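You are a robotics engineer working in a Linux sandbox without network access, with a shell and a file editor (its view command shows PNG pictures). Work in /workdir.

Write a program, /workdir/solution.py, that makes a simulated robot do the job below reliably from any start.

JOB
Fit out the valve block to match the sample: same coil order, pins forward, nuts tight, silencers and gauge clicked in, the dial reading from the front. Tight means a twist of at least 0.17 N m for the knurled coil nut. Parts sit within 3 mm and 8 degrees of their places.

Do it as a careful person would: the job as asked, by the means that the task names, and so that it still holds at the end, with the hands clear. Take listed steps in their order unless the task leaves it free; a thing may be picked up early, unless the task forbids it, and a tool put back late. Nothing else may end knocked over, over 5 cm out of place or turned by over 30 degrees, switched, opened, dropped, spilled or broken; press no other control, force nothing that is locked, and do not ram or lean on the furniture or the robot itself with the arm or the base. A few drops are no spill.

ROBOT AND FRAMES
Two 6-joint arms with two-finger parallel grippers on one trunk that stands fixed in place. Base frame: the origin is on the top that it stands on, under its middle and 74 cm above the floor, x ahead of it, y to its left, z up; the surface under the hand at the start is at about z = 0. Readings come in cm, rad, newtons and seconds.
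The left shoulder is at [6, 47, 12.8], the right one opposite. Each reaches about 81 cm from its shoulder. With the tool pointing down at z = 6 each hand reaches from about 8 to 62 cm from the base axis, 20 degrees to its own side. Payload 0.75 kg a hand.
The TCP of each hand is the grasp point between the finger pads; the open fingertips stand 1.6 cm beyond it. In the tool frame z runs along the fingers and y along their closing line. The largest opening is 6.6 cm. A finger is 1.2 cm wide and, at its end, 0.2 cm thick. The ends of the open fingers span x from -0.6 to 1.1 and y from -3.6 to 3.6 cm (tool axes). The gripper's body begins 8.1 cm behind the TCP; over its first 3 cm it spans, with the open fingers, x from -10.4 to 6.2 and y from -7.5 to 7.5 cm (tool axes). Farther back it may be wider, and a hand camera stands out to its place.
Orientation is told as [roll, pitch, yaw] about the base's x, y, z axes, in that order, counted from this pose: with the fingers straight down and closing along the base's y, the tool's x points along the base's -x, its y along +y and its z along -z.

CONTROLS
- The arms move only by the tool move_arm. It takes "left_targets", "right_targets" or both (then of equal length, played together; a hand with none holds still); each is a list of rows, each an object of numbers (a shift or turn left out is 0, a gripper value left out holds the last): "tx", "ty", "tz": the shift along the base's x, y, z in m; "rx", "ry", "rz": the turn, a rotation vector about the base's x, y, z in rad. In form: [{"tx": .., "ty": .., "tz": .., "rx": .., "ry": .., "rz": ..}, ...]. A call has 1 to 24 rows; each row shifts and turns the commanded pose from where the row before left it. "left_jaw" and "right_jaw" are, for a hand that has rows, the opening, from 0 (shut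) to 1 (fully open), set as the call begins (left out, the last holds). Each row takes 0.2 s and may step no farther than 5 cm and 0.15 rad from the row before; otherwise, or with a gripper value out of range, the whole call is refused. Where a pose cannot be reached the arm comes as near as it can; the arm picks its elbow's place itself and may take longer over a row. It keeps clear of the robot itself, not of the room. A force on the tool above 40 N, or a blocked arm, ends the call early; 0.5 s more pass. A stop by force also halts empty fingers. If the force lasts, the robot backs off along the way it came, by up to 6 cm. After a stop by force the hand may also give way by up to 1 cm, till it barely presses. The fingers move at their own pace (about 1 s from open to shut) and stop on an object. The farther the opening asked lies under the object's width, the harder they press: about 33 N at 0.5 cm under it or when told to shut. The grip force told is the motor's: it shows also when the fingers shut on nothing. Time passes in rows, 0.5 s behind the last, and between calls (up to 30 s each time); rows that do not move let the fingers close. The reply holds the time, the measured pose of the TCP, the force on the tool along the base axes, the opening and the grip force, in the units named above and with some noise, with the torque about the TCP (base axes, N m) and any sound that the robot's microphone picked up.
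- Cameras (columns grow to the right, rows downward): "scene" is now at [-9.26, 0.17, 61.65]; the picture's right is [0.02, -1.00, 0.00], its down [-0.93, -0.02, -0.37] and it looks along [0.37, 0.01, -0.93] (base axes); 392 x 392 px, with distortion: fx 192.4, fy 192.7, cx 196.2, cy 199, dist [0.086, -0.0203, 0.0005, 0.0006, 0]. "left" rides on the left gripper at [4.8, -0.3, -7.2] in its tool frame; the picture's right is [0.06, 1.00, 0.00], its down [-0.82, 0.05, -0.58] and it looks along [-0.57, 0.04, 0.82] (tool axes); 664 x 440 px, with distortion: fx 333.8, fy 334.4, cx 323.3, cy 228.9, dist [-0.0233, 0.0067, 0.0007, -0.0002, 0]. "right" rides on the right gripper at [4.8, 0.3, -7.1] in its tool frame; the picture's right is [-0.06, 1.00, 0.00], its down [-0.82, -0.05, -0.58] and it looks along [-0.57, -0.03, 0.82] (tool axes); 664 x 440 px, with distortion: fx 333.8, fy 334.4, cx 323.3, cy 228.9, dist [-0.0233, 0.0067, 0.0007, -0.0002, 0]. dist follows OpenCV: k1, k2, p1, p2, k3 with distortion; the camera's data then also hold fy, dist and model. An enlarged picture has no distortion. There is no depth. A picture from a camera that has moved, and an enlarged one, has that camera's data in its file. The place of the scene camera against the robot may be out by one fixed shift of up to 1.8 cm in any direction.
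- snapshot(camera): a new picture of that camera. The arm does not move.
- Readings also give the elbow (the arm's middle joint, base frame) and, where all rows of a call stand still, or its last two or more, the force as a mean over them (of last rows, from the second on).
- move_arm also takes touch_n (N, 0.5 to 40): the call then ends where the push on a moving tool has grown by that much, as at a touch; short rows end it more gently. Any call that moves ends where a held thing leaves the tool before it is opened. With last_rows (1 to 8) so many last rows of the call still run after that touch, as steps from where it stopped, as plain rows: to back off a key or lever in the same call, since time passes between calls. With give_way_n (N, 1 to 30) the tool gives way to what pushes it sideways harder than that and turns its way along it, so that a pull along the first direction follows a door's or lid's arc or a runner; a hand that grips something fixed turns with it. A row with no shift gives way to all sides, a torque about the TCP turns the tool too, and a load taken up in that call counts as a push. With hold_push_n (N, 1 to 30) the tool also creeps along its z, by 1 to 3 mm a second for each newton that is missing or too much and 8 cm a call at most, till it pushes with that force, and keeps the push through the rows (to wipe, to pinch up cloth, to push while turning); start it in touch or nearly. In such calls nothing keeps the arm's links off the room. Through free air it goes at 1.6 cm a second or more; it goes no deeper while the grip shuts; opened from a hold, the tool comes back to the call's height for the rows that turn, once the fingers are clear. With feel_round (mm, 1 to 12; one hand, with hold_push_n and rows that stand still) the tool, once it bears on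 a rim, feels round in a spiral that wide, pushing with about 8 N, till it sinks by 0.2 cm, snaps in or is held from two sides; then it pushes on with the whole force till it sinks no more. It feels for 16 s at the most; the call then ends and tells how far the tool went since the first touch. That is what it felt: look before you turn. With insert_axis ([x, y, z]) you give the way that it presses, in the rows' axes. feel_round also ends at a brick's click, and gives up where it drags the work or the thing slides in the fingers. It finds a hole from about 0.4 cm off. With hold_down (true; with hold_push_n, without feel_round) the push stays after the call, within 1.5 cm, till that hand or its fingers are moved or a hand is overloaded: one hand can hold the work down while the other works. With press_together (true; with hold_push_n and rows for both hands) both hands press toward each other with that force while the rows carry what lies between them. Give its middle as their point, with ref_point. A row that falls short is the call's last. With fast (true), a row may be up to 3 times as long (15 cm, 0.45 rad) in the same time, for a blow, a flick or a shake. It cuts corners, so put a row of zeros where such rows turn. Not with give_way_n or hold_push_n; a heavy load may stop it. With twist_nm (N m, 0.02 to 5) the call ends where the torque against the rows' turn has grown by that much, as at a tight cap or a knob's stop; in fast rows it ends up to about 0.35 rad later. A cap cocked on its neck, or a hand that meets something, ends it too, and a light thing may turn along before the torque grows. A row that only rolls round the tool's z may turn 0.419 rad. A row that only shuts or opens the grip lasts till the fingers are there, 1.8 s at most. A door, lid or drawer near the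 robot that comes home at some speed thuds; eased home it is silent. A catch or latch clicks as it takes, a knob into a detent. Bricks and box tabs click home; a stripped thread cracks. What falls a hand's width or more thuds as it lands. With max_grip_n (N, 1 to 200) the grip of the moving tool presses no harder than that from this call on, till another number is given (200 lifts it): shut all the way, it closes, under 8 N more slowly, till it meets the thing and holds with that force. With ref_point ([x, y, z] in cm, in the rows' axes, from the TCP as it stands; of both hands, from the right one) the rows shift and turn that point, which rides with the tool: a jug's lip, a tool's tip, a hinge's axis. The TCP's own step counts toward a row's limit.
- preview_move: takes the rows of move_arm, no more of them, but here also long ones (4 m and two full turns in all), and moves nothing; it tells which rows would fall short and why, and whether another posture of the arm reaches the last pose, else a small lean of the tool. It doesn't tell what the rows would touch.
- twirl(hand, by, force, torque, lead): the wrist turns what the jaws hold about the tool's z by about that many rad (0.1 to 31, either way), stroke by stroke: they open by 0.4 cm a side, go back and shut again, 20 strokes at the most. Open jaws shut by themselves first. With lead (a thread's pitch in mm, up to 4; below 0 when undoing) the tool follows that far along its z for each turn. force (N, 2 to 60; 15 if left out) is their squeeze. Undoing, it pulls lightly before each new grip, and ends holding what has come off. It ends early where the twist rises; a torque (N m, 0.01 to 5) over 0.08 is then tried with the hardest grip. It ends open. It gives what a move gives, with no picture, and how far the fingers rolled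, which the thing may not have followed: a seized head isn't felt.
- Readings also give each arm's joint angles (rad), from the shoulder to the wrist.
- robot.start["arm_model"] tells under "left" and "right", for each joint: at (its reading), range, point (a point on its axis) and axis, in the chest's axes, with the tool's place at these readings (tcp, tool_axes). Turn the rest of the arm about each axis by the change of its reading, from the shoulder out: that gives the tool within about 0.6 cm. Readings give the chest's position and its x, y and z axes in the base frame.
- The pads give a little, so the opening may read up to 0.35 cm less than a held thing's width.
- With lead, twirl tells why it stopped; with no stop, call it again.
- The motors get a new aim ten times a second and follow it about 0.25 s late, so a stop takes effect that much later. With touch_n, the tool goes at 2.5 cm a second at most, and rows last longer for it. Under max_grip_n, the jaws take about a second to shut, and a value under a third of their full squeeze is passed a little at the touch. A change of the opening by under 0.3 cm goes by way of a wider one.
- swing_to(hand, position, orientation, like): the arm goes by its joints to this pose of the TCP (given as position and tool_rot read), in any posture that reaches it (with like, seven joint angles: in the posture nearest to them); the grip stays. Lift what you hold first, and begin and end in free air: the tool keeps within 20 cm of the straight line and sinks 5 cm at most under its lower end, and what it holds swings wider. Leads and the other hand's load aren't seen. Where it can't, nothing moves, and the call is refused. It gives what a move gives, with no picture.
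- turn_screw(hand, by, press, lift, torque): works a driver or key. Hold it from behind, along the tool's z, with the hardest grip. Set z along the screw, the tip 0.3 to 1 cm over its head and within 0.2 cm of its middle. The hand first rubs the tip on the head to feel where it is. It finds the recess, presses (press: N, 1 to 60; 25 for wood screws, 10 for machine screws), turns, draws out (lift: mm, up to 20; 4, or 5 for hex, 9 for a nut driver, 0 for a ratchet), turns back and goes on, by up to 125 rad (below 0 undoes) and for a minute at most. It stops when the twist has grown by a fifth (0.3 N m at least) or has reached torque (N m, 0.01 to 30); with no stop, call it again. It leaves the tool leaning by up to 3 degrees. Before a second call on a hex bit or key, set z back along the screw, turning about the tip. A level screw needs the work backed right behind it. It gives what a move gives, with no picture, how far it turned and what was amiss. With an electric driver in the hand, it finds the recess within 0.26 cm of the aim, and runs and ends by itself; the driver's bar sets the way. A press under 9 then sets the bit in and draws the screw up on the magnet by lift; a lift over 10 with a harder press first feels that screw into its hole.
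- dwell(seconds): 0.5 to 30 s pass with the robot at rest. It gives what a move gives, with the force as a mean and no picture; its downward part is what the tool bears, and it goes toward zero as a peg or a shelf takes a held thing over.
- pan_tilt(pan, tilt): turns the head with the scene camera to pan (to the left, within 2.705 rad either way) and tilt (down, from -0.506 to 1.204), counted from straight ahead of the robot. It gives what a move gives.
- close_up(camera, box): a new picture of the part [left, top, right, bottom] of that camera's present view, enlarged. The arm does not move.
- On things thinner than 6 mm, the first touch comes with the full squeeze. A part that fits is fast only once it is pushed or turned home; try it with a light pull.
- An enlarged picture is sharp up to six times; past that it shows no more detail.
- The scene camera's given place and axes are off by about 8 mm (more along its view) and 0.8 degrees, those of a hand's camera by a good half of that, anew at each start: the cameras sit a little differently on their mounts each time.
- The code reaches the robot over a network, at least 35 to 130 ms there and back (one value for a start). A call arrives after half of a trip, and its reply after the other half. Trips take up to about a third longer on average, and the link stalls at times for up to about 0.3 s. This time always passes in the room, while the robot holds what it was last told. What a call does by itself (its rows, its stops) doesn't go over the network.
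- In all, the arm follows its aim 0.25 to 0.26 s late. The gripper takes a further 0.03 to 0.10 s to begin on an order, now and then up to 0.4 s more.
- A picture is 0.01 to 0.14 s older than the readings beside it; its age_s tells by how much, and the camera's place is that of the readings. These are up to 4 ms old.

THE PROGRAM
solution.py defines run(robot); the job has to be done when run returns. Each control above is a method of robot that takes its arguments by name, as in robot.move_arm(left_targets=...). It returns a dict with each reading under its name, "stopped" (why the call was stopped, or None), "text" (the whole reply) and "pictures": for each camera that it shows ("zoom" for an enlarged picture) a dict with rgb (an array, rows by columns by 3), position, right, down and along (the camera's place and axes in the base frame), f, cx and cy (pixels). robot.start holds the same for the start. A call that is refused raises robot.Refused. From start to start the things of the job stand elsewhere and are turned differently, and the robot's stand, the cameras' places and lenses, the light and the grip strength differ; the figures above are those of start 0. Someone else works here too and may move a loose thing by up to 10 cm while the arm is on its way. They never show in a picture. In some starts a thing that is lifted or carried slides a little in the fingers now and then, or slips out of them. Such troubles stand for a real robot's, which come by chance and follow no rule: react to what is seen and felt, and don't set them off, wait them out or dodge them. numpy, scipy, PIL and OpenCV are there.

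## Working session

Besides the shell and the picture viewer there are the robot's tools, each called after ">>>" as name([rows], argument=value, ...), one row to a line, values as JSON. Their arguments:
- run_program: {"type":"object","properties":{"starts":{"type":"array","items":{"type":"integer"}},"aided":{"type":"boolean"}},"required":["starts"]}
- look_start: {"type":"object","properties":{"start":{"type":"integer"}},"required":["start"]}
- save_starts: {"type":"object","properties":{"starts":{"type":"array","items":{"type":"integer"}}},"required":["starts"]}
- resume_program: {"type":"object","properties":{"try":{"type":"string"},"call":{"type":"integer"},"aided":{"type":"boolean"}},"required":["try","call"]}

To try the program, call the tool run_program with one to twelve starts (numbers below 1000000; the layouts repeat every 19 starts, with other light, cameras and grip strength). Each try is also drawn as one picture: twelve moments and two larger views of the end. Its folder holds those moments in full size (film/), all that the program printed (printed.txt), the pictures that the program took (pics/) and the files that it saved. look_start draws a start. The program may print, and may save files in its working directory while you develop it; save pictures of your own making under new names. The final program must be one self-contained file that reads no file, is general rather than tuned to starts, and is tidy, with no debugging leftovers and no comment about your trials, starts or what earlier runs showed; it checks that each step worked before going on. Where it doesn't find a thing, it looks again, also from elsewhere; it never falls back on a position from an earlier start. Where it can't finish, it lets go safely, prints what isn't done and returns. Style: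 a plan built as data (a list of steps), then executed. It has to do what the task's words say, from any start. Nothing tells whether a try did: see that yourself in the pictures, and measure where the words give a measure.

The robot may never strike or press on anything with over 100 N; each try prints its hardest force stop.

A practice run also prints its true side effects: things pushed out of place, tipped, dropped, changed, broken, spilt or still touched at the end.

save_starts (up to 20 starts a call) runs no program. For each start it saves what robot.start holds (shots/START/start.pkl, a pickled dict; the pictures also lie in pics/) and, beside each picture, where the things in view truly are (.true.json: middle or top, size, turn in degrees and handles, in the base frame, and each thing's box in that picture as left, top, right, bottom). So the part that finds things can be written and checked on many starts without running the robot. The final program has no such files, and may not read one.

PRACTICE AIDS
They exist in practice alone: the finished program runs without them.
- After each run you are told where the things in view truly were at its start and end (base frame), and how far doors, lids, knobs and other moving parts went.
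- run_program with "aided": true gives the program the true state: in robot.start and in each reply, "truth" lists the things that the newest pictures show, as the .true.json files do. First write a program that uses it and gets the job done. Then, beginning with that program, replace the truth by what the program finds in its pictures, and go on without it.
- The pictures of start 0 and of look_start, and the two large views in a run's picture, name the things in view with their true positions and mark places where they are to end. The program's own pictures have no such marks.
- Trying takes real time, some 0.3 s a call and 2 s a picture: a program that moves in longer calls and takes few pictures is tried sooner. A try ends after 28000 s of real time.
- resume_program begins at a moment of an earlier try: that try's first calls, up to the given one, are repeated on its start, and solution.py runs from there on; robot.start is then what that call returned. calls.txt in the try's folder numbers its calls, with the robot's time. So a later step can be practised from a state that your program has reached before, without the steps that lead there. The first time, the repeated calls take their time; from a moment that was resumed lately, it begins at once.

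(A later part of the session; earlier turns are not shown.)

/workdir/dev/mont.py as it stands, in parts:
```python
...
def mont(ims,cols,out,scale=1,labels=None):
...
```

```bash
cd /workdir; head -100 runs/004_start0/printed.txt | cut -c1-220
```

```text
dict_keys(['stopped', 'text', 'taken', 'pictures'])
go 2.1 [ 30. -35.  25.] err [0.13 0.04 0.53] [ 0.005 -0.003 -0.004] [5.0, 2.8, 3.4] [0.05, -0.2, 0.01] [0.459, -0.295, 0.0, 1.791, 0.003, 1.642, 0.463] None
go 4.3 [23.  0. 17.] err [-0.18  0.2  -0.12] [ 0.005 -0.004 -0.004] [-2.6, 9.0, -3.0] [-0.21, 0.0, -0.01] [1.227, 0.51, 0.0, 1.037, -0.003, 1.6, 1.222] None
zero 5.1 [23.  0. 17.] err [-0.15  0.12 -0.13] [ 0.005 -0.004 -0.004] [-3.4, 8.7, -2.3] [-0.22, 0.01, -0.02] [1.227, 0.513, 0.0, 1.03, -0.005, 1.602, 1.223] None
zero 5.9 [23.  0. 17.] err [-0.15  0.11 -0.13] [ 0.005 -0.004 -0.004] [-2.7, 8.7, -2.8] [-0.2, -0.01, -0.03] [1.227, 0.513, 0.0, 1.03, -0.005, 1.602, 1.223] None
zero 6.7 [23.  0. 17.] err [-0.14  0.11 -0.13] [ 0.005 -0.004 -0.002] [-1.9, 3.5, -0.9] [-0.13, 0.01, -0.02] [1.227, 0.513, 0.0, 1.03, -0.005, 1.602, 1.223] None
dwell 10.3 [23.  0. 17.] err [-0.14  0.1  -0.15] [ 0.005 -0.005 -0.002] [-1.0, 3.6, -0.6] [-0.12, 0.01, -0.02] [1.227, 0.513, 0.0, 1.03, -0.005, 1.602, 1.223] None
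step0 11.2 [23.1  0.  17. ] err [-0.24  0.12 -0.15] [ 0.005 -0.004 -0.002] [-3.0, 7.2, -2.9] [-0.23, -0.06, 0.01] [1.227, 0.515, 0.0, 1.028, -0.005, 1.604, 1.223] None
step0 11.9 [23.2  0.  17. ] err [-0.3   0.13 -0.14] [ 0.007 -0.004 -0.002] [-3.7, 9.0, -4.2] [-0.23, -0.05, 0.02] [1.227, 0.515, 0.0, 1.028, -0.005, 1.604, 1.223] None
step0 12.7 [23.3  0.  17. ] err [-0.22  0.18 -0.14] [ 0.007 -0.004  0.   ] [-2.8, 7.8, -1.6] [-0.09, 0.02, 0.01] [1.223, 0.515, 0.0, 1.028, -0.005, 1.604, 1.223] None
step0 13.5 [23.4  0.  17. ] err [-0.28  0.13 -0.17] [ 0.005 -0.004  0.   ] [-3.0, 9.1, -3.1] [-0.19, 0.01, 0.04] [1.223, 0.517, 0.0, 1.025, -0.005, 1.604, 1.222] None
step0 14.4 [23.5  0.  17. ] err [-0.3   0.13 -0.13] [ 0.005 -0.004  0.   ] [-4.2, 9.0, -3.6] [-0.23, -0.03, 0.01] [1.222, 0.518, 0.0, 1.023, -0.005, 1.606, 1.222] None
step0 15.3 [23.4  0.  17. ] err [-0.16  0.09 -0.1 ] [ 0.005 -0.006  0.   ] [-1.8, 4.6, -0.3] [-0.09, 0.03, 0.0] [1.222, 0.52, 0.0, 1.018, -0.005, 1.609, 1.22] None
step0 16.1 [23.3  0.  17. ] err [-0.05  0.09 -0.1 ] [ 0.005 -0.006  0.   ] [0.0, 2.0, 0.6] [0.0, 0.05, 0.02] [1.222, 0.52, 0.0, 1.018, -0.005, 1.609, 1.22] None
step0 16.9 [23.2  0.  17. ] err [ 0.05  0.1  -0.11] [ 0.005 -0.006  0.   ] [0.4, 0.5, 1.6] [0.03, 0.05, 0.0] [1.222, 0.52, 0.0, 1.018, -0.005, 1.609, 1.22] None
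step0 17.6 [23.1  0.  17. ] err [ 0.14  0.1  -0.13] [ 0.007 -0.005  0.   ] [1.5, -2.0, 3.0] [0.1, 0.09, 0.01] [1.222, 0.52, 0.0, 1.018, -0.005, 1.607, 1.222] None
step0 18.4 [23.  0. 17.] err [ 0.14  0.07 -0.13] [ 0.007 -0.003  0.002] [1.1, -1.8, 2.0] [0.02, 0.07, 0.0] [1.223, 0.52, 0.0, 1.019, -0.005, 1.607, 1.223] None
step0 19.3 [22.9  0.  17. ] err [ 0.14  0.04 -0.14] [ 0.007 -0.003  0.002] [1.1, -2.2, 2.3] [0.04, 0.07, -0.01] [1.225, 0.52, 0.0, 1.019, -0.005, 1.607, 1.225] None
step0 20.1 [22.8  0.  17. ] err [ 0.16  0.03 -0.13] [ 0.007 -0.003  0.002] [1.4, -2.8, 2.3] [0.03, 0.05, -0.03] [1.227, 0.52, 0.0, 1.019, -0.005, 1.607, 1.227] None
step0 20.9 [22.7  0.  17. ] err [ 0.15  0.11 -0.35] [ 0.014 -0.002  0.002] [2.6, -5.2, 2.4] [0.16, 0.13, 0.01] [1.229, 0.52, 0.0, 1.026, -0.005, 1.607, 1.229] None
step0 21.6 [22.6  0.  17. ] err [ 0.12  0.1  -0.44] [ 0.014 -0.002  0.002] [2.4, -6.2, 3.0] [0.18, 0.1, -0.04] [1.23, 0.52, 0.0, 1.03, -0.005, 1.606, 1.23] None
step0 22.4 [22.5  0.  17. ] err [ 0.13  0.1  -0.47] [ 0.016 -0.002  0.002] [2.8, -6.5, 2.9] [0.22, 0.1, 0.01] [1.232, 0.52, 0.0, 1.031, -0.005, 1.606, 1.232] None
step0 23.3 [22.6  0.  17. ] err [ 0.03  0.09 -0.49] [ 0.016 -0.002  0.002] [2.9, -5.7, 0.9] [0.16, 0.14, 0.0] [1.232, 0.52, 0.0, 1.031, -0.005, 1.606, 1.232] None
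step0 24.1 [22.7  0.  17. ] err [-0.07  0.09 -0.5 ] [ 0.016 -0.002  0.002] [1.4, -3.2, 1.2] [0.1, 0.09, -0.02] [1.232, 0.52, 0.0, 1.031, -0.005, 1.604, 1.232] None
step0 24.9 [22.8  0.  17. ] err [-0.17  0.09 -0.49] [ 0.016 -0.002  0.002] [0.4, -1.0, -0.5] [0.11, 0.09, 0.01] [1.232, 0.52, 0.0, 1.031, -0.005, 1.604, 1.232] None
step0 25.6 [22.9  0.  17. ] err [-0.22  0.1  -0.48] [ 0.016 -0.002  0.002] [-1.0, 1.7, -0.7] [0.05, 0.03, 0.03] [1.23, 0.52, 0.0, 1.031, -0.005, 1.604, 1.23] None
step0 26.6 [23.  0. 17.] err [-0.25  0.08 -0.43] [ 0.012 -0.001  0.   ] [-2.2, 6.6, -2.7] [-0.08, 0.01, 0.01] [1.23, 0.52, 0.0, 1.028, -0.005, 1.604, 1.23] None
step1 27.4 [23.   0.1 17. ] err [-0.21 -0.01 -0.4 ] [ 0.012 -0.003  0.   ] [1.3, -5.0, 2.4] [0.13, 0.1, 0.0] [1.229, 0.52, 0.0, 1.028, -0.005, 1.604, 1.229] None
step1 28.2 [23.   0.2 17. ] err [-0.2  -0.04 -0.58] [ 0.016 -0.002  0.   ] [2.5, -7.0, 2.3] [0.19, 0.07, 0.02] [1.229, 0.52, 0.0, 1.035, -0.005, 1.602, 1.229] None
step1 29.0 [23.   0.3 17. ] err [-0.19 -0.06 -0.71] [0.019 0.    0.   ] [3.8, -8.5, 2.4] [0.2, 0.11, 0.01] [1.229, 0.518, 0.0, 1.04, -0.005, 1.6, 1.229] None
step1 29.8 [23.   0.4 17. ] err [-0.2  -0.08 -0.9 ] [0.023 0.    0.   ] [3.6, -9.3, 1.2] [0.14, 0.07, 0.03] [1.229, 0.518, 0.0, 1.047, -0.005, 1.597, 1.227] None
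step1 30.6 [23.   0.5 17. ] err [-0.18 -0.1  -1.05] [ 0.024  0.002 -0.   ] [3.1, -10.4, 2.7] [0.22, 0.08, 0.01] [1.227, 0.518, 0.0, 1.052, -0.005, 1.595, 1.227] None
step1 31.5 [23.   0.4 17. ] err [-0.18  0.   -1.04] [ 0.024  0.002 -0.   ] [3.5, -9.8, 2.9] [0.19, 0.05, 0.01] [1.227, 0.518, 0.0, 1.052, -0.005, 1.595, 1.227] None
step1 32.3 [23.   0.3 17. ] err [-0.18  0.11 -1.03] [ 0.024  0.002 -0.   ] [1.4, -3.1, -0.8] [0.06, 0.04, 0.01] [1.227, 0.518, 0.0, 1.052, -0.007, 1.595, 1.227] None
step1 33.1 [23.   0.2 17. ] err [-0.16  0.13 -0.93] [0.021 0.    0.   ] [-1.1, 3.3, -3.6] [-0.13, -0.02, 0.03] [1.227, 0.517, 0.0, 1.049, -0.007, 1.595, 1.227] None
step1 33.9 [23.   0.1 17. ] err [-0.11  0.08 -0.59] [ 0.014 -0.002  0.   ] [-2.7, 5.9, -3.4] [-0.2, -0.02, -0.03] [1.227, 0.517, 0.0, 1.037, -0.007, 1.599, 1.227] None
step1 34.7 [23.  0. 17.] err [-0.1   0.15 -0.41] [ 0.01  -0.003  0.   ] [-1.9, 7.6, -3.0] [-0.22, -0.08, -0.01] [1.227, 0.517, 0.0, 1.031, -0.007, 1.602, 1.227] None
step1 35.5 [23.  -0.1 17. ] err [-0.07  0.22 -0.34] [ 0.009 -0.003  0.   ] [-2.3, 8.1, -3.2] [-0.19, -0.07, -0.03] [1.227, 0.518, 0.0, 1.03, -0.007, 1.602, 1.227] None
step1 36.3 [23.  -0.2 17. ] err [-0.04  0.2  -0.12] [ 0.005 -0.005  0.   ] [-4.0, 9.4, -3.8] [-0.21, -0.01, 0.01] [1.227, 0.52, 0.0, 1.019, -0.007, 1.607, 1.227] None
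step1 37.1 [23.  -0.3 17. ] err [-0.02  0.23 -0.16] [ 0.005 -0.005  0.   ] [-2.4, 8.9, -3.1] [-0.24, -0.02, 0.01] [1.227, 0.522, 0.0, 1.016, -0.007, 1.607, 1.227] None
step1 37.9 [23.  -0.4 17. ] err [ 0.01  0.26 -0.11] [ 0.005 -0.005  0.   ] [-2.5, 9.4, -4.1] [-0.14, -0.06, 0.0] [1.227, 0.527, 0.0, 1.007, -0.007, 1.613, 1.227] None
step1 38.7 [23.  -0.5 17. ] err [ 0.07  0.2  -0.12] [ 0.005 -0.005  0.   ] [-3.7, 8.5, -3.1] [-0.2, -0.08, 0.0] [1.227, 0.534, 0.0, 0.995, -0.007, 1.616, 1.227] None
step1 39.6 [23.  -0.4 17. ] err [ 0.07  0.09 -0.13] [ 0.005 -0.005  0.   ] [0.2, 2.8, -0.7] [-0.15, -0.01, -0.05] [1.227, 0.534, 0.0, 0.995, -0.007, 1.616, 1.227] None
step1 40.4 [23.  -0.3 17. ] err [ 0.06  0.01 -0.16] [ 0.007 -0.005  0.   ] [1.0, -5.1, 1.4] [-0.01, -0.02, -0.02] [1.227, 0.534, 0.0, 0.995, -0.007, 1.616, 1.227] None
step1 41.1 [23.  -0.2 17. ] err [ 0.    0.01 -0.37] [ 0.014 -0.003  0.   ] [2.2, -6.4, 2.5] [0.19, 0.07, 0.0] [1.227, 0.534, 0.0, 1.002, -0.007, 1.616, 1.227] None
step1 41.9 [23.  -0.1 17. ] err [-0.02  0.02 -0.59] [ 0.017 -0.002  0.   ] [3.0, -7.3, 1.3] [0.22, 0.12, 0.0] [1.227, 0.534, 0.0, 1.011, -0.007, 1.614, 1.227] None
step1 42.7 [23. -0. 17.] err [-0.06  0.05 -0.96] [ 0.024  0.002 -0.   ] [2.9, -9.5, 3.2] [0.25, 0.07, -0.02] [1.227, 0.534, 0.0, 1.023, -0.007, 1.607, 1.227] None
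step2 43.6 [23.   0.  17.1] err [-0.06  0.05 -1.05] [ 0.024  0.002 -0.   ] [0.1, -2.0, -1.7] [-0.12, -0.02, 0.04] [1.227, 0.534, 0.0, 1.023, -0.007, 1.607, 1.227] None
step2 44.5 [23.   0.  17.2] err [-0.08  0.06 -1.09] [ 0.024  0.002 -0.   ] [-0.8, 0.6, -2.4] [-0.19, -0.04, 0.05] [1.227, 0.534, 0.0, 1.023, -0.007, 1.611, 1.227] None
step2 45.3 [23.   0.  17.3] err [-0.09  0.07 -1.17] [ 0.026  0.002 -0.   ] [0.1, 0.8, -2.9] [-0.22, -0.06, -0.01] [1.227, 0.532, 0.0, 1.021, -0.007, 1.611, 1.227] None
step2 46.0 [23.   0.  17.4] err [-0.09  0.11 -1.16] [ 0.026  0.002 -0.   ] [0.0, 0.9, -3.5] [-0.18, -0.01, -0.01] [1.227, 0.532, 0.0, 1.019, -0.007, 1.616, 1.227] None
step2 46.8 [23.   0.  17.5] err [-0.06  0.05 -0.98] [0.023 0.    0.   ] [-0.7, 2.1, -4.1] [-0.23, -0.06, 0.03] [1.227, 0.532, 0.0, 1.011, -0.007, 1.621, 1.227] None
step2 47.7 [23.   0.  17.4] err [-0.06  0.05 -0.85] [0.023 0.    0.   ] [1.0, -3.4, 0.2] [0.1, 0.06, 0.0] [1.227, 0.532, 0.0, 1.011, -0.007, 1.621, 1.227] None
step2 48.5 [23.   0.  17.3] err [-0.06  0.04 -0.74] [0.023 0.    0.   ] [2.7, -5.3, 1.4] [0.18, 0.07, 0.02] [1.227, 0.532, 0.0, 1.011, -0.007, 1.621, 1.227] None
step2 49.3 [23.   0.  17.2] err [-0.04 -0.   -0.67] [0.019 0.    0.   ] [2.8, -8.8, 2.5] [0.19, 0.09, 0.01] [1.227, 0.532, 0.0, 1.011, -0.007, 1.616, 1.227] None
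step2 50.0 [23.   0.  17.1] err [-0.05  0.03 -0.84] [0.023 0.    0.   ] [3.7, -9.5, 2.2] [0.24, 0.09, -0.01] [1.227, 0.532, 0.0, 1.019, -0.007, 1.611, 1.227] None
step2 50.8 [23.  0. 17.] err [-0.05  0.03 -0.73] [0.023 0.    0.   ] [2.4, -6.2, 1.3] [0.14, 0.07, -0.02] [1.227, 0.531, 0.0, 1.019, -0.007, 1.611, 1.227] None
step2 51.7 [23.   0.  16.9] err [-0.03 -0.01 -0.63] [0.019 0.    0.   ] [3.1, -7.3, 2.3] [0.21, 0.08, 0.01] [1.227, 0.531, 0.0, 1.021, -0.007, 1.609, 1.227] None
step2 52.5 [23.   0.  16.8] err [-0.05  0.05 -0.77] [0.021 0.    0.   ] [3.0, -9.3, 2.9] [0.13, 0.08, 0.02] [1.227, 0.531, 0.0, 1.028, -0.007, 1.602, 1.227] None
step2 53.3 [23.   0.  16.7] err [-0.03  0.01 -0.7 ] [ 0.019 -0.002  0.   ] [4.6, -7.8, 2.4] [0.21, 0.09, 0.01] [1.227, 0.531, 0.0, 1.03, -0.007, 1.599, 1.227] None
step2 54.1 [23.   0.  16.6] err [-0.05  0.05 -0.81] [0.021 0.    0.   ] [3.1, -8.7, 2.6] [0.22, 0.08, 0.02] [1.227, 0.531, 0.0, 1.038, -0.007, 1.593, 1.227] None
step2 54.9 [23.   0.  16.5] err [-0.04  0.03 -0.71] [ 0.019 -0.002  0.   ] [1.8, -7.2, 1.8] [0.21, 0.09, 0.0] [1.227, 0.531, 0.0, 1.038, -0.007, 1.592, 1.227] None
step2 55.7 [23.   0.  16.6] err [-0.04  0.02 -0.8 ] [ 0.019 -0.002  0.   ] [2.3, -1.8, -0.7] [0.03, 0.03, -0.02] [1.227, 0.529, 0.0, 1.038, -0.007, 1.59, 1.227] None
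step2 56.5 [23.   0.  16.7] err [-0.04  0.02 -0.89] [ 0.019 -0.002  0.   ] [0.2, -1.1, -2.3] [-0.19, -0.05, 0.01] [1.227, 0.529, 0.0, 1.038, -0.007, 1.59, 1.227] None
step2 57.3 [23.   0.  16.8] err [-0.06  0.06 -0.94] [0.021 0.    0.   ] [-1.3, 2.0, -3.1] [-0.21, -0.08, -0.02] [1.227, 0.529, 0.0, 1.037, -0.007, 1.595, 1.227] None
step2 58.1 [23.   0.  16.9] err [-0.07  0.07 -1.01] [0.021 0.    0.   ] [-0.9, 2.7, -3.7] [-0.26, -0.06, -0.01] [1.227, 0.529, 0.0, 1.037, -0.007, 1.597, 1.227] None
step2 58.9 [23.  0. 17.] err [-0.08  0.09 -1.  ] [0.023 0.    0.   ] [-0.8, 2.6, -3.2] [-0.2, -0.05, -0.01] [1.227, 0.529, 0.0, 1.033, -0.007, 1.6, 1.227] None
go 59.8 [25.  0. 17.] err [ 0.01  0.2  -0.13] [ 0.005 -0.005  0.005] [-3.3, 9.9, -2.6] [-0.2, -0.04, 0.03] [1.189, 0.543, 0.0, 0.979, -0.007, 1.623, 1.192] None
go 60.6 [23.  0. 17.] err [-0.06  0.03 -1.28] [ 0.03   0.004 -0.003] [4.7, -12.5, 2.6] [0.23, 0.04, 0.0] [1.227, 0.539, 0.0, 1.023, -0.007, 1.607, 1.223] None
go 61.5 [20.  0. 17.] err [-0.1   0.01 -1.08] [ 0.028 -0.    -0.005] [3.3, -11.3, 1.4] [0.19, 0.03, -0.04] [1.286, 0.497, 0.0, 1.089, -0.007, 1.583, 1.281] None
go 62.4 [23.  0. 17.] err [-0.02  0.31 -0.13] [ 0.005 -0.007  0.007] [-3.2, 9.6, -3.3] [-0.23, -0.02, 0.02] [1.225, 0.506, 0.0, 1.042, -0.007, 1.597, 1.232] None
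go 63.3 [23.  3. 17.] err [ 0.01 -0.02 -0.99] [0.025 0.001 0.004] [3.1, -9.6, 1.4] [0.11, 0.09, 0.02] [1.206, 0.422, 0.0, 1.206, -0.007, 1.538, 1.21] None
go 64.2 [23.  0. 17.] err [-0.09  0.41 -0.2 ] [ 0.005 -0.005 -0.002] [-2.0, 8.2, -2.3] [-0.16, -0.08, -0.03] [1.225, 0.503, 0.0, 1.051, -0.007, 1.592, 1.223] None
go 65.0 [23. -3. 17.] err [ 0.01  0.3  -0.17] [ 0.007 -0.005  0.   ] [-3.4, 9.7, -3.7] [-0.15, -0.09, -0.05] [1.243, 0.648, 0.0, 0.799, -0.007, 1.698, 1.241] None
go 65.9 [23.  0. 17.] err [-0.09  0.05 -1.18] [0.026 0.002 0.004] [4.0, -10.2, 1.7] [0.15, 0.11, 0.04] [1.227, 0.536, 0.0, 1.028, -0.007, 1.604, 1.23] None
go 67.0 [23.  0. 22.] err [-0.11  0.12 -0.26] [ 0.005 -0.007  0.002] [-3.9, 10.8, -3.3] [-0.18, -0.04, 0.01] [1.227, 0.539, 0.0, 0.82, -0.007, 1.784, 1.227] None
go 68.0 [23.  0. 17.] err [-0.03 -0.03 -1.05] [0.026 0.002 0.002] [3.6, -10.2, 1.6] [0.15, 0.08, 0.01] [1.227, 0.539, 0.0, 1.016, -0.007, 1.611, 1.229] None
go 68.9 [23.  0. 14.] err [-0.06  0.05 -0.98] [0.024 0.    0.   ] [2.5, -8.4, 1.4] [0.16, 0.08, -0.01] [1.227, 0.538, 0.0, 1.117, -0.007, 1.511, 1.229] None
go 69.8 [23.  0. 17.] err [-0.06  0.04 -1.52] [0.03  0.002 0.001] [0.9, -1.1, -2.8] [-0.19, -0.05, 0.04] [1.227, 0.538, 0.0, 1.035, -0.007, 1.597, 1.229] None
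go 71.0 [20.  0. 14.] err [-0.03  0.13 -1.17] [ 0.03   0.002 -0.002] [3.3, -11.2, 0.5] [0.19, 0.06, 0.0] [1.285, 0.503, 0.0, 1.182, -0.007, 1.485, 1.283] None
go 72.0 [23.  0. 17.] err [-0.01  0.23 -0.1 ] [ 0.005 -0.007  0.003] [-3.0, 9.5, -2.8] [-0.16, -0.05, 0.02] [1.225, 0.508, 0.0, 1.037, -0.007, 1.599, 1.229] None
go 73.1 [23.  0. 17.] err [ 0.03  0.16 -0.12] [ 0.003 -0.005 -0.003] [-2.9, 11.4, -3.7] [-0.16, 0.02, -0.03] [1.25, 0.705, 0.0, 0.71, -0.072, 1.916, 1.229] None
go 74.2 [23.  0. 17.] err [-0.07 -0.05 -1.14] [ 0.033 -0.005 -0.002] [3.4, -11.7, 1.8] [0.13, -0.02, -0.03] [1.232, 0.543, 0.0, 1.014, -0.016, 1.614, 1.229] None
go 75.2 [23.  0. 17.] err [-0.04  0.03 -1.11] [ 0.033 -0.003  0.005] [3.2, -10.0, 2.3] [0.13, 0.03, 0.02] [1.203, 0.389, 0.0, 1.271, 0.059, 1.323, 1.196] None
go 76.3 [23.  0. 17.] err [-0.06  0.18 -0.13] [ 0.002 -0.005  0.002] [-4.0, 8.1, -2.2] [-0.12, 0.0, -0.04] [1.225, 0.506, 0.0, 1.04, -0.005, 1.593, 1.227] None
go 77.4 [23.  0. 17.] err [-0.04  0.17 -0.13] [ 0.007 -0.017  0.004] [-3.7, 8.3, -2.4] [-0.16, -0.13, 0.03] [1.157, 0.576, 0.0, 0.935, 0.168, 1.71, 1.176] None
go 78.5 [23.  0. 17.] err [-0.08 -0.04 -1.18] [ 0.028  0.007 -0.005] [4.5, -11.9, 1.2] [0.17, 0.16, -0.03] [1.227, 0.541, 0.0, 1.018, -0.002, 1.611, 1.222] None
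go 79.6 [23.  0. 17.] err [ 0.    0.01 -1.17] [ 0.026  0.003 -0.004] [3.1, -10.4, 2.7] [0.16, 0.09, 0.03] [1.302, 0.487, 0.0, 1.122, -0.195, 1.506, 1.306] None
go 80.7 [23.  0. 17.] err [ 0.04  0.24 -0.08] [ 0.002 -0.014  0.002] [-3.4, 9.1, -3.3] [-0.19, -0.15, 0.01] [1.227, 0.504, 0.0, 1.044, -0.014, 1.592, 1.227] None
go 82.2 [23.  0. 17.] err [ 0.04  0.22 -0.1 ] [ 0.012 -0.012 -0.008] [-1.9, 6.4, -1.2] [-0.13, 0.03, 0.0] [1.227, 0.513, 0.0, 1.028, -0.014, 1.606, 1.719] None
go 83.7 [23.  0. 17.] err [-0.06  0.1  -0.03] [ 0.007 -0.007  0.002] [-1.9, 5.5, -1.0] [-0.07, -0.06, 0.02] [1.227, 0.515, 0.0, 1.025, -0.009, 1.607, 1.227] None
go 85.1 [23.  0. 17.] err [-0.17  0.05 -0.11] [ 0.004 -0.     0.001] [-2.0, 6.0, -1.9] [-0.19, -0.12, 0.02] [1.227, 0.515, 0.0, 1.026, -0.002, 1.604, 0.726] None
go 86.8 [23.  0. 17.] err [-0.04  0.1  -0.1 ] [ 0.007 -0.005 -0.003] [-0.5, 1.0, -0.9] [-0.03, 0.03, -0.01] [1.227, 0.515, 0.0, 1.026, -0.007, 1.604, 1.222] None
go 89.1 [24.92  1.68 19.  ] err [-0.11 -0.05 -1.32] [0.026 0.012 0.002] [0.5, 0.1, -3.1] [-0.17, -0.13, 0.02] [1.176, 0.504, 0.0, 1.018, 0.002, 1.648, 0.178] None
go 91.4 [26.83  1.82 19.  ] err [-0.2   0.06 -0.12] [0.008 0.022 0.005] [-3.6, 8.4, -3.3] [-0.09, 0.01, 0.0] [1.134, 0.52, 0.0, 0.951, 0.016, 1.686, -0.859] None
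go 93.8 [27.98  0.28 19.  ] err [-0.3   0.11 -0.03] [0.018 0.021 0.004] [-5.3, 10.4, -3.4] [-0.22, -0.04, 0.03] [1.131, 0.627, 0.0, 0.766, 0.01, 1.775, -1.866] None
go 96.6 [25.86  1.99 19.  ] err [ 0.13  0.02 -1.2 ] [ 0.021  0.025 -0.003] [4.9, -11.4, 3.2] [0.2, 0.03, 0.01] [1.147, 0.511, 0.0, 1.004, 0.012, 1.658, -0.356] None
go 99.5 [24. -0. 19.] err [ 0.06  0.33 -0.09] [ 0.002 -0.009  0.   ] [-3.7, 9.6, -4.2] [-0.19, 0.05, -0.04] [1.204, 0.525, 0.0, 0.941, -0.009, 1.676, 1.203] None
go 102.1 [25.28 -1.86 19.  ] err [-0.22  0.12 -0.15] [ 0.026 -0.01  -0.006] [-4.0, 12.2, -4.3] [-0.13, -0.05, -0.04] [1.204, 0.675, 0.0, 0.682, -0.019, 1.803, 2.395] None
go 104.7 [30. 35. 25.] err [ 0.11 -0.11  0.22] [-0.     0.002  0.005] [3.9, -2.1, 1.7] [-0.14, -0.19, 0.02] [0.464, -0.293, 0.0, 1.798, 0.0, 1.637, 0.468] None
```

```bash
cd /workdir; cat > dev/feat.py <<'EOF'
import numpy as np, cv2, pickle
def Kof(p): return np.array([[p['f'],0,p['cx']],[0,p.get('fy',p['f']),p['cy']],[0,0,1.]])
def Dof(p): return np.array(p.get('dist',np.zeros(5)),float)
def Rof(p):
    M=np.array([p['right'],p['down'],p['along']]).T
    u,s,vt=np.linalg.svd(M); return u@vt
def blobs(score,thr,amin):
    n,lab,st,c=cv2.connectedComponentsWithStats((score>thr).astype(np.uint8))
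    return [(lab==i,st[i],c[i]) for i in range(1,n) if st[i,4]>=amin]
def rings(p):
    im=p['rgb'].astype(float); s=im[...,2]-im[...,0]
    out=[]
    for m,st,c in blobs(s,45,40):
        if st[0]<2 or st[1]<2 or st[0]+st[2]>im.shape[1]-2 or st[1]+st[3]>im.shape[0]-2: continue
        cs,hi=cv2.findContours(m.astype(np.uint8),cv2.RETR_CCOMP,cv2.CHAIN_APPROX_NONE)
        if len(cs)!=2 or st[2]>90: continue
        e=cv2.fitEllipse(max(cs,key=len))
        out.append((np.array(e[0]),e[1]))
    return out
def reds(p):
    im=p['rgb'].astype(float); s=im[...,0]-im[...,1]
    return [(c,st[4]) for m,st,c in blobs(s,55,8) if st[4]<400]
if __name__=='__main__':
    L=pickle.load(open('runs/004_start0/log.pkl','rb'))['log']
    print(len(L))
    import sys; sys.path.insert(0,'dev'); from mont import mont
    ims=[]
    for e in L:
        im=e['pic']['rgb'][...,::-1].copy()
        for c,a in rings(e['pic']): cv2.circle(im,tuple(np.int32(c)),4,(0,255,0),-1)
        for c,a in reds(e['pic']): cv2.circle(im,tuple(np.int32(c)),8,(0,255,255),1)
        ims.append(im)
    idx=[0,14,16,18,20,22,24,26,28,30,32,34,36,38,40,41,42,43,44,45,46,60,62,87,88,89,90,91]
    mont([ims[i] for i in idx],5,'v/a.png',0.55,idx)
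EOF
python3 dev/feat.py
```

```text
92
```

View /workdir/v/a.png

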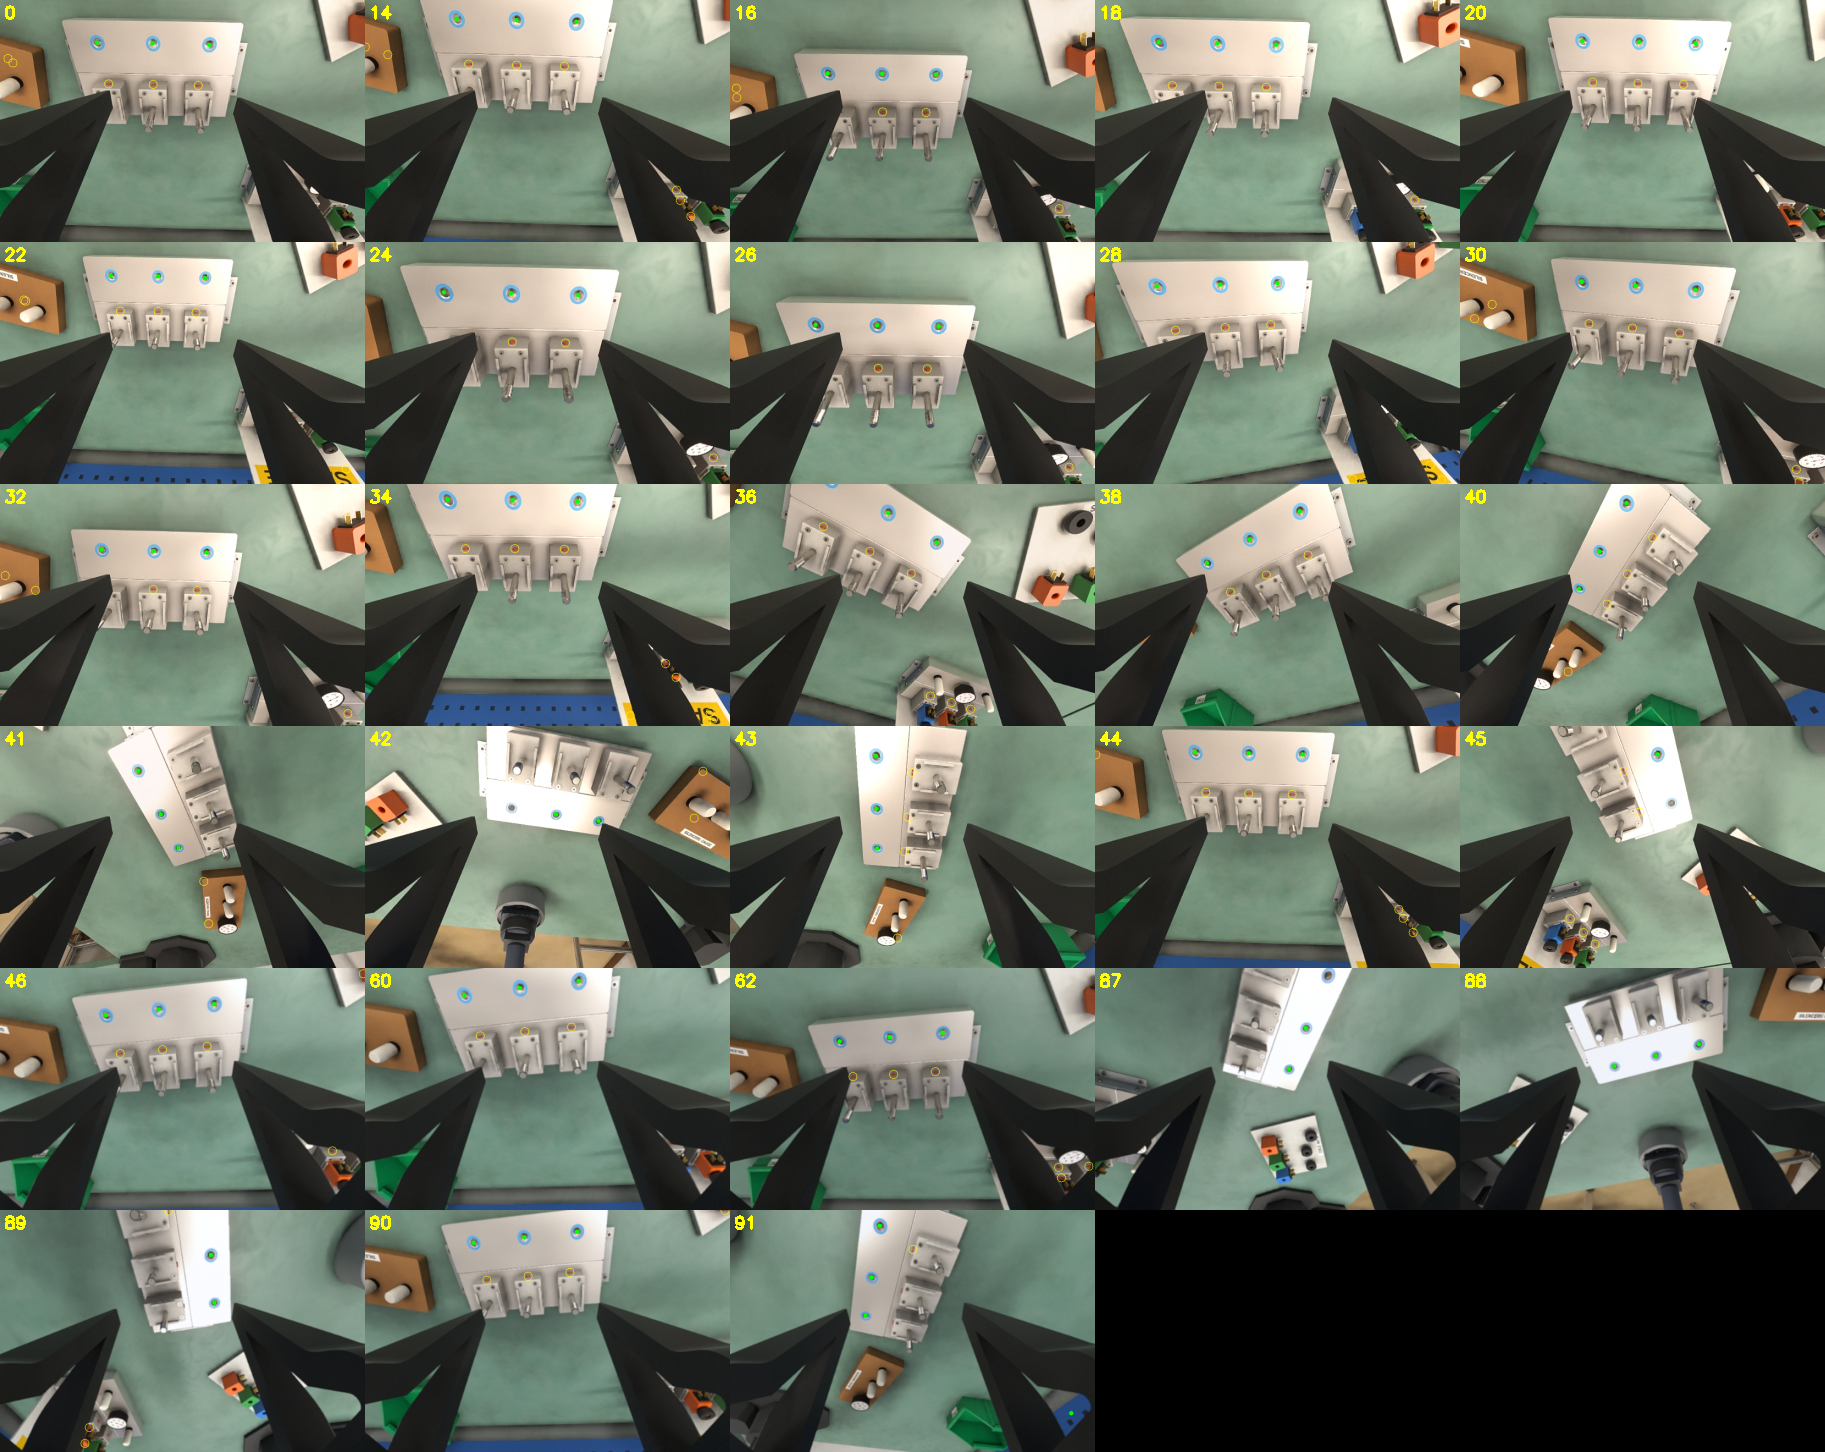

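```bash
cd /workdir; cat > dev/ba0.py <<'EOF'
import sys; sys.path.insert(0,'dev')
from feat import *
import json
from scipy.optimize import least_squares
from scipy.spatial.transform import Rotation as Rot
np.set_printoptions(precision=3,suppress=True,linewidth=200)
def load(n):
    p=json.load(open(f'runs/003_start0/pics/{n}.json')); p['rgb']=cv2.imread(f'runs/003_start0/pics/{n}.png')[...,::-1]; return p
# manual points (montage px): rings R(y+),C,L ; screws ; tube tops ; reds
S=lambda x,y,s,ox=0,oy=0:((x-ox+0.5)/s-0.5,(y-oy+0.5)/s-0.5)
obs={'001_zoom':dict(r0=S(183,448,2),r1=S(375,451,2),r2=S(567,454,2),b0=S(217,311,2),b1=S(378,314,2),b2=S(538,317,2),s0=S(188,276,2),s1=S(245,278,2),s2=S(351,279,2),s3=S(408,280,2),s4=S(514,282,2),s5=S(571,283,2),t0=S(215,152,2),t1=S(386,154,2),t2=S(557,157,2)),
'011_left':dict(r2=S(252,72,1.4),r1=S(395,75,1.4),r0=S(538,79,1.4),b2=S(281,179,1.4),b1=S(395,182,1.4),b0=S(509,185,1.4),s5=S(254,200,1.4),s4=S(294,201,1.4),s3=S(371,203,1.4),s2=S(412,204,1.4),s1=S(490,206,1.4),s0=S(531,208,1.4),t1=S(381,291,1.4),t0=S(515,295,1.4)),
'021_left':dict(r0=S(1253,1262,1.4,930,1234),r1=S(1274,1428,1.4,930,1234),r2=S(1288,1546,1.4,930,1234),s0=S(1382,1276,1.4,930,1234),s1=S(1381,1338,1.4,930,1234),s2=S(1379,1437,1.4,930,1234),s3=S(1379,1480,1.4,930,1234),s4=S(1378,1551,1.4,930,1234),s5=S(1378,1582,1.4,930,1234),t0=S(1455,1334,1.4,930,1234),t1=S(1438,1517,1.4,930,1234),t2=S(1427,1634,1.4,930,1234))}
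def model(m):
    a,xb,zb,v,xs,zs,d,xt,zt=m
    P={}
    for i in range(3):
        P[f'r{i}']=[0,(1-i)*a,0];P[f'b{i}']=[xb,(1-i)*v,zb];P[f't{i}']=[xt,(1-i)*v,zt]
        P[f's{2*i}']=[xs,(1-i)*v+d,zs];P[f's{2*i+1}']=[xs,(1-i)*v-d,zs]
    return P
pics={n:load(n) for n in obs}
def res(x):
    P=model(x[:9]); B=Rot.from_rotvec([0,0,x[12]]).as_matrix(); out=[]
    for k,(n,o) in enumerate(obs.items()):
        p=pics[n]; d=x[13+6*k:19+6*k]
        R=Rot.from_rotvec(d[:3]).as_matrix()@Rof(p); c=np.array(p['position'])+d[3:]
        X=np.array([P[a] for a in o])@B.T+x[9:12]
        uv=cv2.projectPoints((X-c)@R,np.zeros(3),np.zeros(3),Kof(p),Dof(p))[0][:,0]
        out+=list((uv-np.array(list(o.values()))).ravel())
        out+=list(d[:3]/(0.01 if k==0 else 0.1))+list(d[3:]/(0.8 if k==0 else 1.5))
    return np.array(out)
x=np.r_[6,4,1,5,5,2,1,7,7,21,0,2.5,0,np.zeros(18)]
s=least_squares(res,x); print(s.x[:9],s.x[9:13],s.x[13:].reshape(3,6),np.sqrt(np.mean(s.fun**2)))
EOF
python3 dev/ba0.py
```

```text
[6.404 4.256 1.72  5.361 4.769 3.059 0.923 6.699 7.325] [21.72  -2.752  1.405  0.006] [[-0.001 -0.003 -0.     0.382 -0.231  0.26 ]
 [-0.02  -0.026 -0.035 -1.196  0.444 -0.437]
 [-0.025 -0.014 -0.034 -0.146  0.369 -0.476]] 0.26077652225382164
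```

```bash
cd /workdir; cat > dev/kin.py <<'EOF'
import numpy as np
from scipy.spatial.transform import Rotation as Rot
J=[0,1,3,4,5,6]
def rv(w): return Rot.from_rotvec(w).as_matrix()
def pose(R,p):
    T=np.eye(4);T[:3,:3]=R;T[:3,3]=p;return T
def ortho(M):
    u,s,vt=np.linalg.svd(M); return u@vt
class Kin:
    def __init__(s,m,chest=(0,0,12.8)):
        s.at=np.array(m['at'])[J]; s.pt=np.array(m['point'])[J]+chest; s.ax=np.array(m['axis'])[J]; s.ax/=np.linalg.norm(s.ax,axis=1)[:,None]
        s.T0=pose(ortho(np.array(m['tool_axes']).T),np.array(m['tcp'])+chest)
    def fk(s,q,jac=False):
        T=np.eye(4);A=[];P=[]
        for a,p,d in zip(s.ax,s.pt,q-s.at):
            A.append(T[:3,:3]@a);P.append(T[:3,:3]@p+T[:3,3])
            R=rv(a*d);T=T@pose(R,p-R@p)
        T=T@s.T0
        if jac:
            A=np.array(A);P=np.array(P)
            return T,np.vstack([np.cross(A,T[:3,3]-P).T,A.T]),A,P
        return T
    def ik(s,T,q):
        q=np.array(q,float)
        for i in range(20):
            F,Jm,_,_=s.fk(q,True)
            e=np.r_[T[:3,3]-F[:3,3],Rot.from_matrix(T[:3,:3]@F[:3,:3].T).as_rotvec()]
            d=np.linalg.solve(Jm,e); q+=d*min(1,0.5/np.abs(d).max()) if np.abs(d).max()>0 else 0
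            if np.abs(d).max()<1e-7: break
        return q
R0=np.diag([-1.,1,-1])
def readT(r,h): return pose(Rot.from_euler('xyz',r[h+'_tool_rot']).as_matrix()@R0,r[h+'_position'])
EOF
cat > dev/ba1.py <<'EOF'
import sys; sys.path.insert(0,'dev')
from feat import *; from kin import *
np.set_printoptions(precision=4,suppress=True,linewidth=200)
D=pickle.load(open('runs/004_start0/log.pkl','rb'));L=D['log']
K={h:Kin(D['model'][h]) for h in ('left','right')}
for e in L[::3]:
    h=e['hand'];r=e['read'];q=np.array(r[h+'_joint angles'])[J]
    T=readT(r,h);F=K[h].fk(q);C=pose(Rof(e['pic']),e['pic']['position'])
    M=np.linalg.inv(T)@C
    print(h,F[:3,3]-T[:3,3],Rot.from_matrix(F[:3,:3]@T[:3,:3].T).as_rotvec(),M[:3,3],Rot.from_matrix(M[:3,:3]).as_rotvec(),K[h].ik(T,q)-q)
EOF
python3 dev/ba1.py
```

```text
left [ 0.0134 -0.0003 -0.0638] [ 0.0011  0.0022 -0.0002] [ 4.76   -0.2831 -7.2106] [-0.489  -0.4617  1.4598] [ 0.0009 -0.0017  0.0007 -0.0017 -0.0008  0.0011]
left [ 0.0015 -0.0193 -0.0136] [-0.0011 -0.001  -0.0011] [ 4.7889 -0.2299 -7.2162] [-0.4892 -0.4636  1.4606] [-0.0003  0.0005 -0.0012  0.0006  0.0022  0.0008]
left [-0.0047 -0.0309  0.022 ] [-0.0003  0.0003  0.0008] [ 4.8144 -0.2368 -7.2181] [-0.4898 -0.4609  1.4599] [-0.0001 -0.0011  0.0025 -0.0004 -0.0013 -0.0009]
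left [ 0.0424 -0.0294 -0.0018] [-0.0005 -0.0019  0.0009] [ 4.8044 -0.2373 -7.1982] [-0.4898 -0.4617  1.4597] [-0.     -0.0009  0.0014  0.0016  0.0006 -0.0009]
left [ 0.0206 -0.004  -0.0518] [0.0016 0.0011 0.0008] [ 4.8156 -0.2228 -7.2252] [-0.4885 -0.4604  1.4599] [ 0.0006 -0.0021  0.0019 -0.0005 -0.0016 -0.0002]
left [ 0.0476 -0.0241  0.0684] [-0.0018 -0.0021 -0.0001] [ 4.8176 -0.2276 -7.2309] [-0.4897 -0.4626  1.4604] [0.0002 0.0004 0.0016 0.0014 0.0004 0.0003]
left [-0.03   -0.0129  0.0381] [0.0003 0.0002 0.0004] [ 4.8186 -0.1608 -7.2015] [-0.4891 -0.4604  1.4603] [-0.0006 -0.0003  0.0017 -0.0001 -0.0018 -0.001 ]
left [ 0.0616  0.0009 -0.0306] [ 0.0012 -0.0006 -0.0001] [ 4.7857 -0.1757 -7.1274] [-0.4902 -0.4606  1.4612] [ 0.0008 -0.0017  0.0018  0.001  -0.0011  0.0009]
left [0.0249 0.0194 0.001 ] [0.0014 0.0008 0.0022] [ 4.79   -0.2281 -7.1675] [-0.4888 -0.4598  1.4599] [ 0.0007 -0.0009  0.0015 -0.0003 -0.0021 -0.0015]
left [0.0162 0.0196 0.016 ] [-0.0004  0.0004  0.0019] [ 4.8003 -0.2293 -7.235 ] [-0.4886 -0.4611  1.4593] [ 0.0006  0.0007 -0.0007 -0.0005  0.0002 -0.0013]
left [-0.0572 -0.0331  0.0509] [-0.0019 -0.0007 -0.001 ] [ 4.8535 -0.1561 -7.2089] [-0.4836 -0.4663  1.4604] [-0.0013  0.0012 -0.0004  0.0001  0.0012 -0.0003]
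left [-0.0181 -0.0108  0.0174] [-0.0006 -0.      0.0009] [ 4.7584 -0.2222 -7.1959] [-0.4922 -0.4638  1.4584] [-0.0003  0.0003  0.0001 -0.0002  0.0002 -0.0012]
left [0.0235 0.0014 0.0385] [-0.0018 -0.0004  0.0011] [ 4.7464 -0.2064 -7.208 ] [-0.4884 -0.4601  1.46  ] [ 0.0006  0.0012 -0.0007 -0.0003  0.0013 -0.0006]
left [-0.0004 -0.0157 -0.0032] [-0.0014 -0.0012 -0.0011] [ 4.8133 -0.2443 -7.176 ] [-0.4892 -0.4625  1.4579] [-0.0004  0.0009 -0.0016  0.0007  0.0024  0.0007]
left [ 0.0186  0.0052 -0.031 ] [ 0.0014  0.0001 -0.002 ] [ 4.7051 -0.312  -7.2209] [-0.4899 -0.4625  1.4616] [ 0.0001 -0.0014  0.0014  0.0006 -0.0013  0.0022]
left [0.0691 0.0256 0.0465] [-0.0014 -0.0007  0.0019] [ 4.6723 -0.24   -7.2537] [-0.4883 -0.4603  1.4602] [ 0.0014  0.0014 -0.0009  0.0001  0.0011 -0.0006]
right [-0.0184 -0.0029 -0.0072] [-0.0002  0.0002  0.0002] [ 4.7291  0.4438 -7.1356] [-0.4683 -0.4992  1.5748] [-0.0003  0.0002 -0.0006 -0.0001  0.0001 -0.0001]
right [0.0003 0.018  0.0836] [0.0014 0.0006 0.0012] [ 4.7215  0.4458 -7.1332] [-0.4669 -0.4968  1.5749] [ 0.0003  0.0001  0.0026 -0.001  -0.0016  0.0015]
right [ 0.0093 -0.0155  0.0476] [ 0.0002 -0.0007 -0.0008] [ 4.7743  0.4497 -7.1615] [-0.468 -0.499  1.575] [ 0.0001  0.0008  0.0002  0.0005 -0.0006 -0.0007]
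right [ 0.0032 -0.0114 -0.0268] [-0.001   0.0013 -0.0009] [ 4.75    0.46   -7.1634] [-0.4666 -0.4984  1.5753] [ 0.0005 -0.0008  0.0004 -0.0009 -0.001  -0.0004]
right [-0.026   0.0397  0.0387] [0.003  0.     0.0001] [ 4.7566  0.433  -7.1766] [-0.4689 -0.4976  1.5749] [-0.0003  0.0012 -0.0007 -0.0011  0.0022 -0.0003]
right [ 0.002  -0.0292  0.0117] [-0.0008  0.0006 -0.0008] [ 4.7366  0.4474 -7.1856] [-0.4679 -0.4986  1.5753] [ 0.0004  0.0003 -0.0002 -0.0003 -0.0011 -0.0005]
right [-0.0432  0.022   0.0191] [ 0.      0.0006 -0.0005] [ 4.7917  0.4379 -7.099 ] [-0.4671 -0.4985  1.5751] [-0.0008 -0.0003  0.0011 -0.0006 -0.001  -0.0012]
right [-0.048   0.0263 -0.0252] [-0.0006  0.0004  0.0011] [ 4.7331  0.4453 -7.1427] [-0.4695 -0.4981  1.5744] [-0.001  -0.001   0.0008 -0.0002 -0.0006  0.0001]
right [ 0.008  -0.0301 -0.011 ] [-0.0008  0.0007 -0.0032] [ 4.7577  0.4218 -7.151 ] [-0.4675 -0.499   1.576 ] [ 0.0005  0.0002 -0.0007 -0.0005 -0.0005 -0.0026]
right [ 0.0368 -0.0093  0.0498] [-0.0005 -0.0015 -0.0008] [ 4.7694  0.4648 -7.1834] [-0.4673 -0.5007  1.5739] [ 0.0001 -0.0002  0.0019  0.0016 -0.0017 -0.0006]
right [ 0.0158  0.0162 -0.0074] [0.0012 0.0007 0.0008] [ 4.78    0.4821 -7.1605] [-0.4637 -0.4954  1.5737] [ 0.0006 -0.0003  0.0002 -0.001   0.0007  0.0015]
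right [ 0.0054  0.0601 -0.017 ] [0.0003 0.0006 0.001 ] [ 4.7538  0.4843 -7.1942] [-0.4653 -0.4966  1.5753] [-0.     -0.0024  0.0035 -0.0006 -0.0009  0.001 ]
right [-0.07    0.0165 -0.0447] [-0.0011  0.0007  0.0009] [ 4.8327  0.4235 -7.1506] [-0.4686 -0.4988  1.5735] [-0.0013 -0.0007 -0.0003 -0.0003 -0.0002 -0.0004]
right [0.0237 0.0262 0.0344] [ 0.0004 -0.0016 -0.0016] [ 4.5786  0.2079 -7.1679] [-0.4696 -0.4974  1.5744] [-0.0003 -0.0008  0.0025  0.0012 -0.0006 -0.0017]
right [-0.0313 -0.0083 -0.063 ] [-0.002   0.0008  0.0003] [ 4.7669  0.4491 -7.1609] [-0.4684 -0.4977  1.575 ] [-0.0005 -0.0008 -0.0007 -0.     -0.0006 -0.0002]
```

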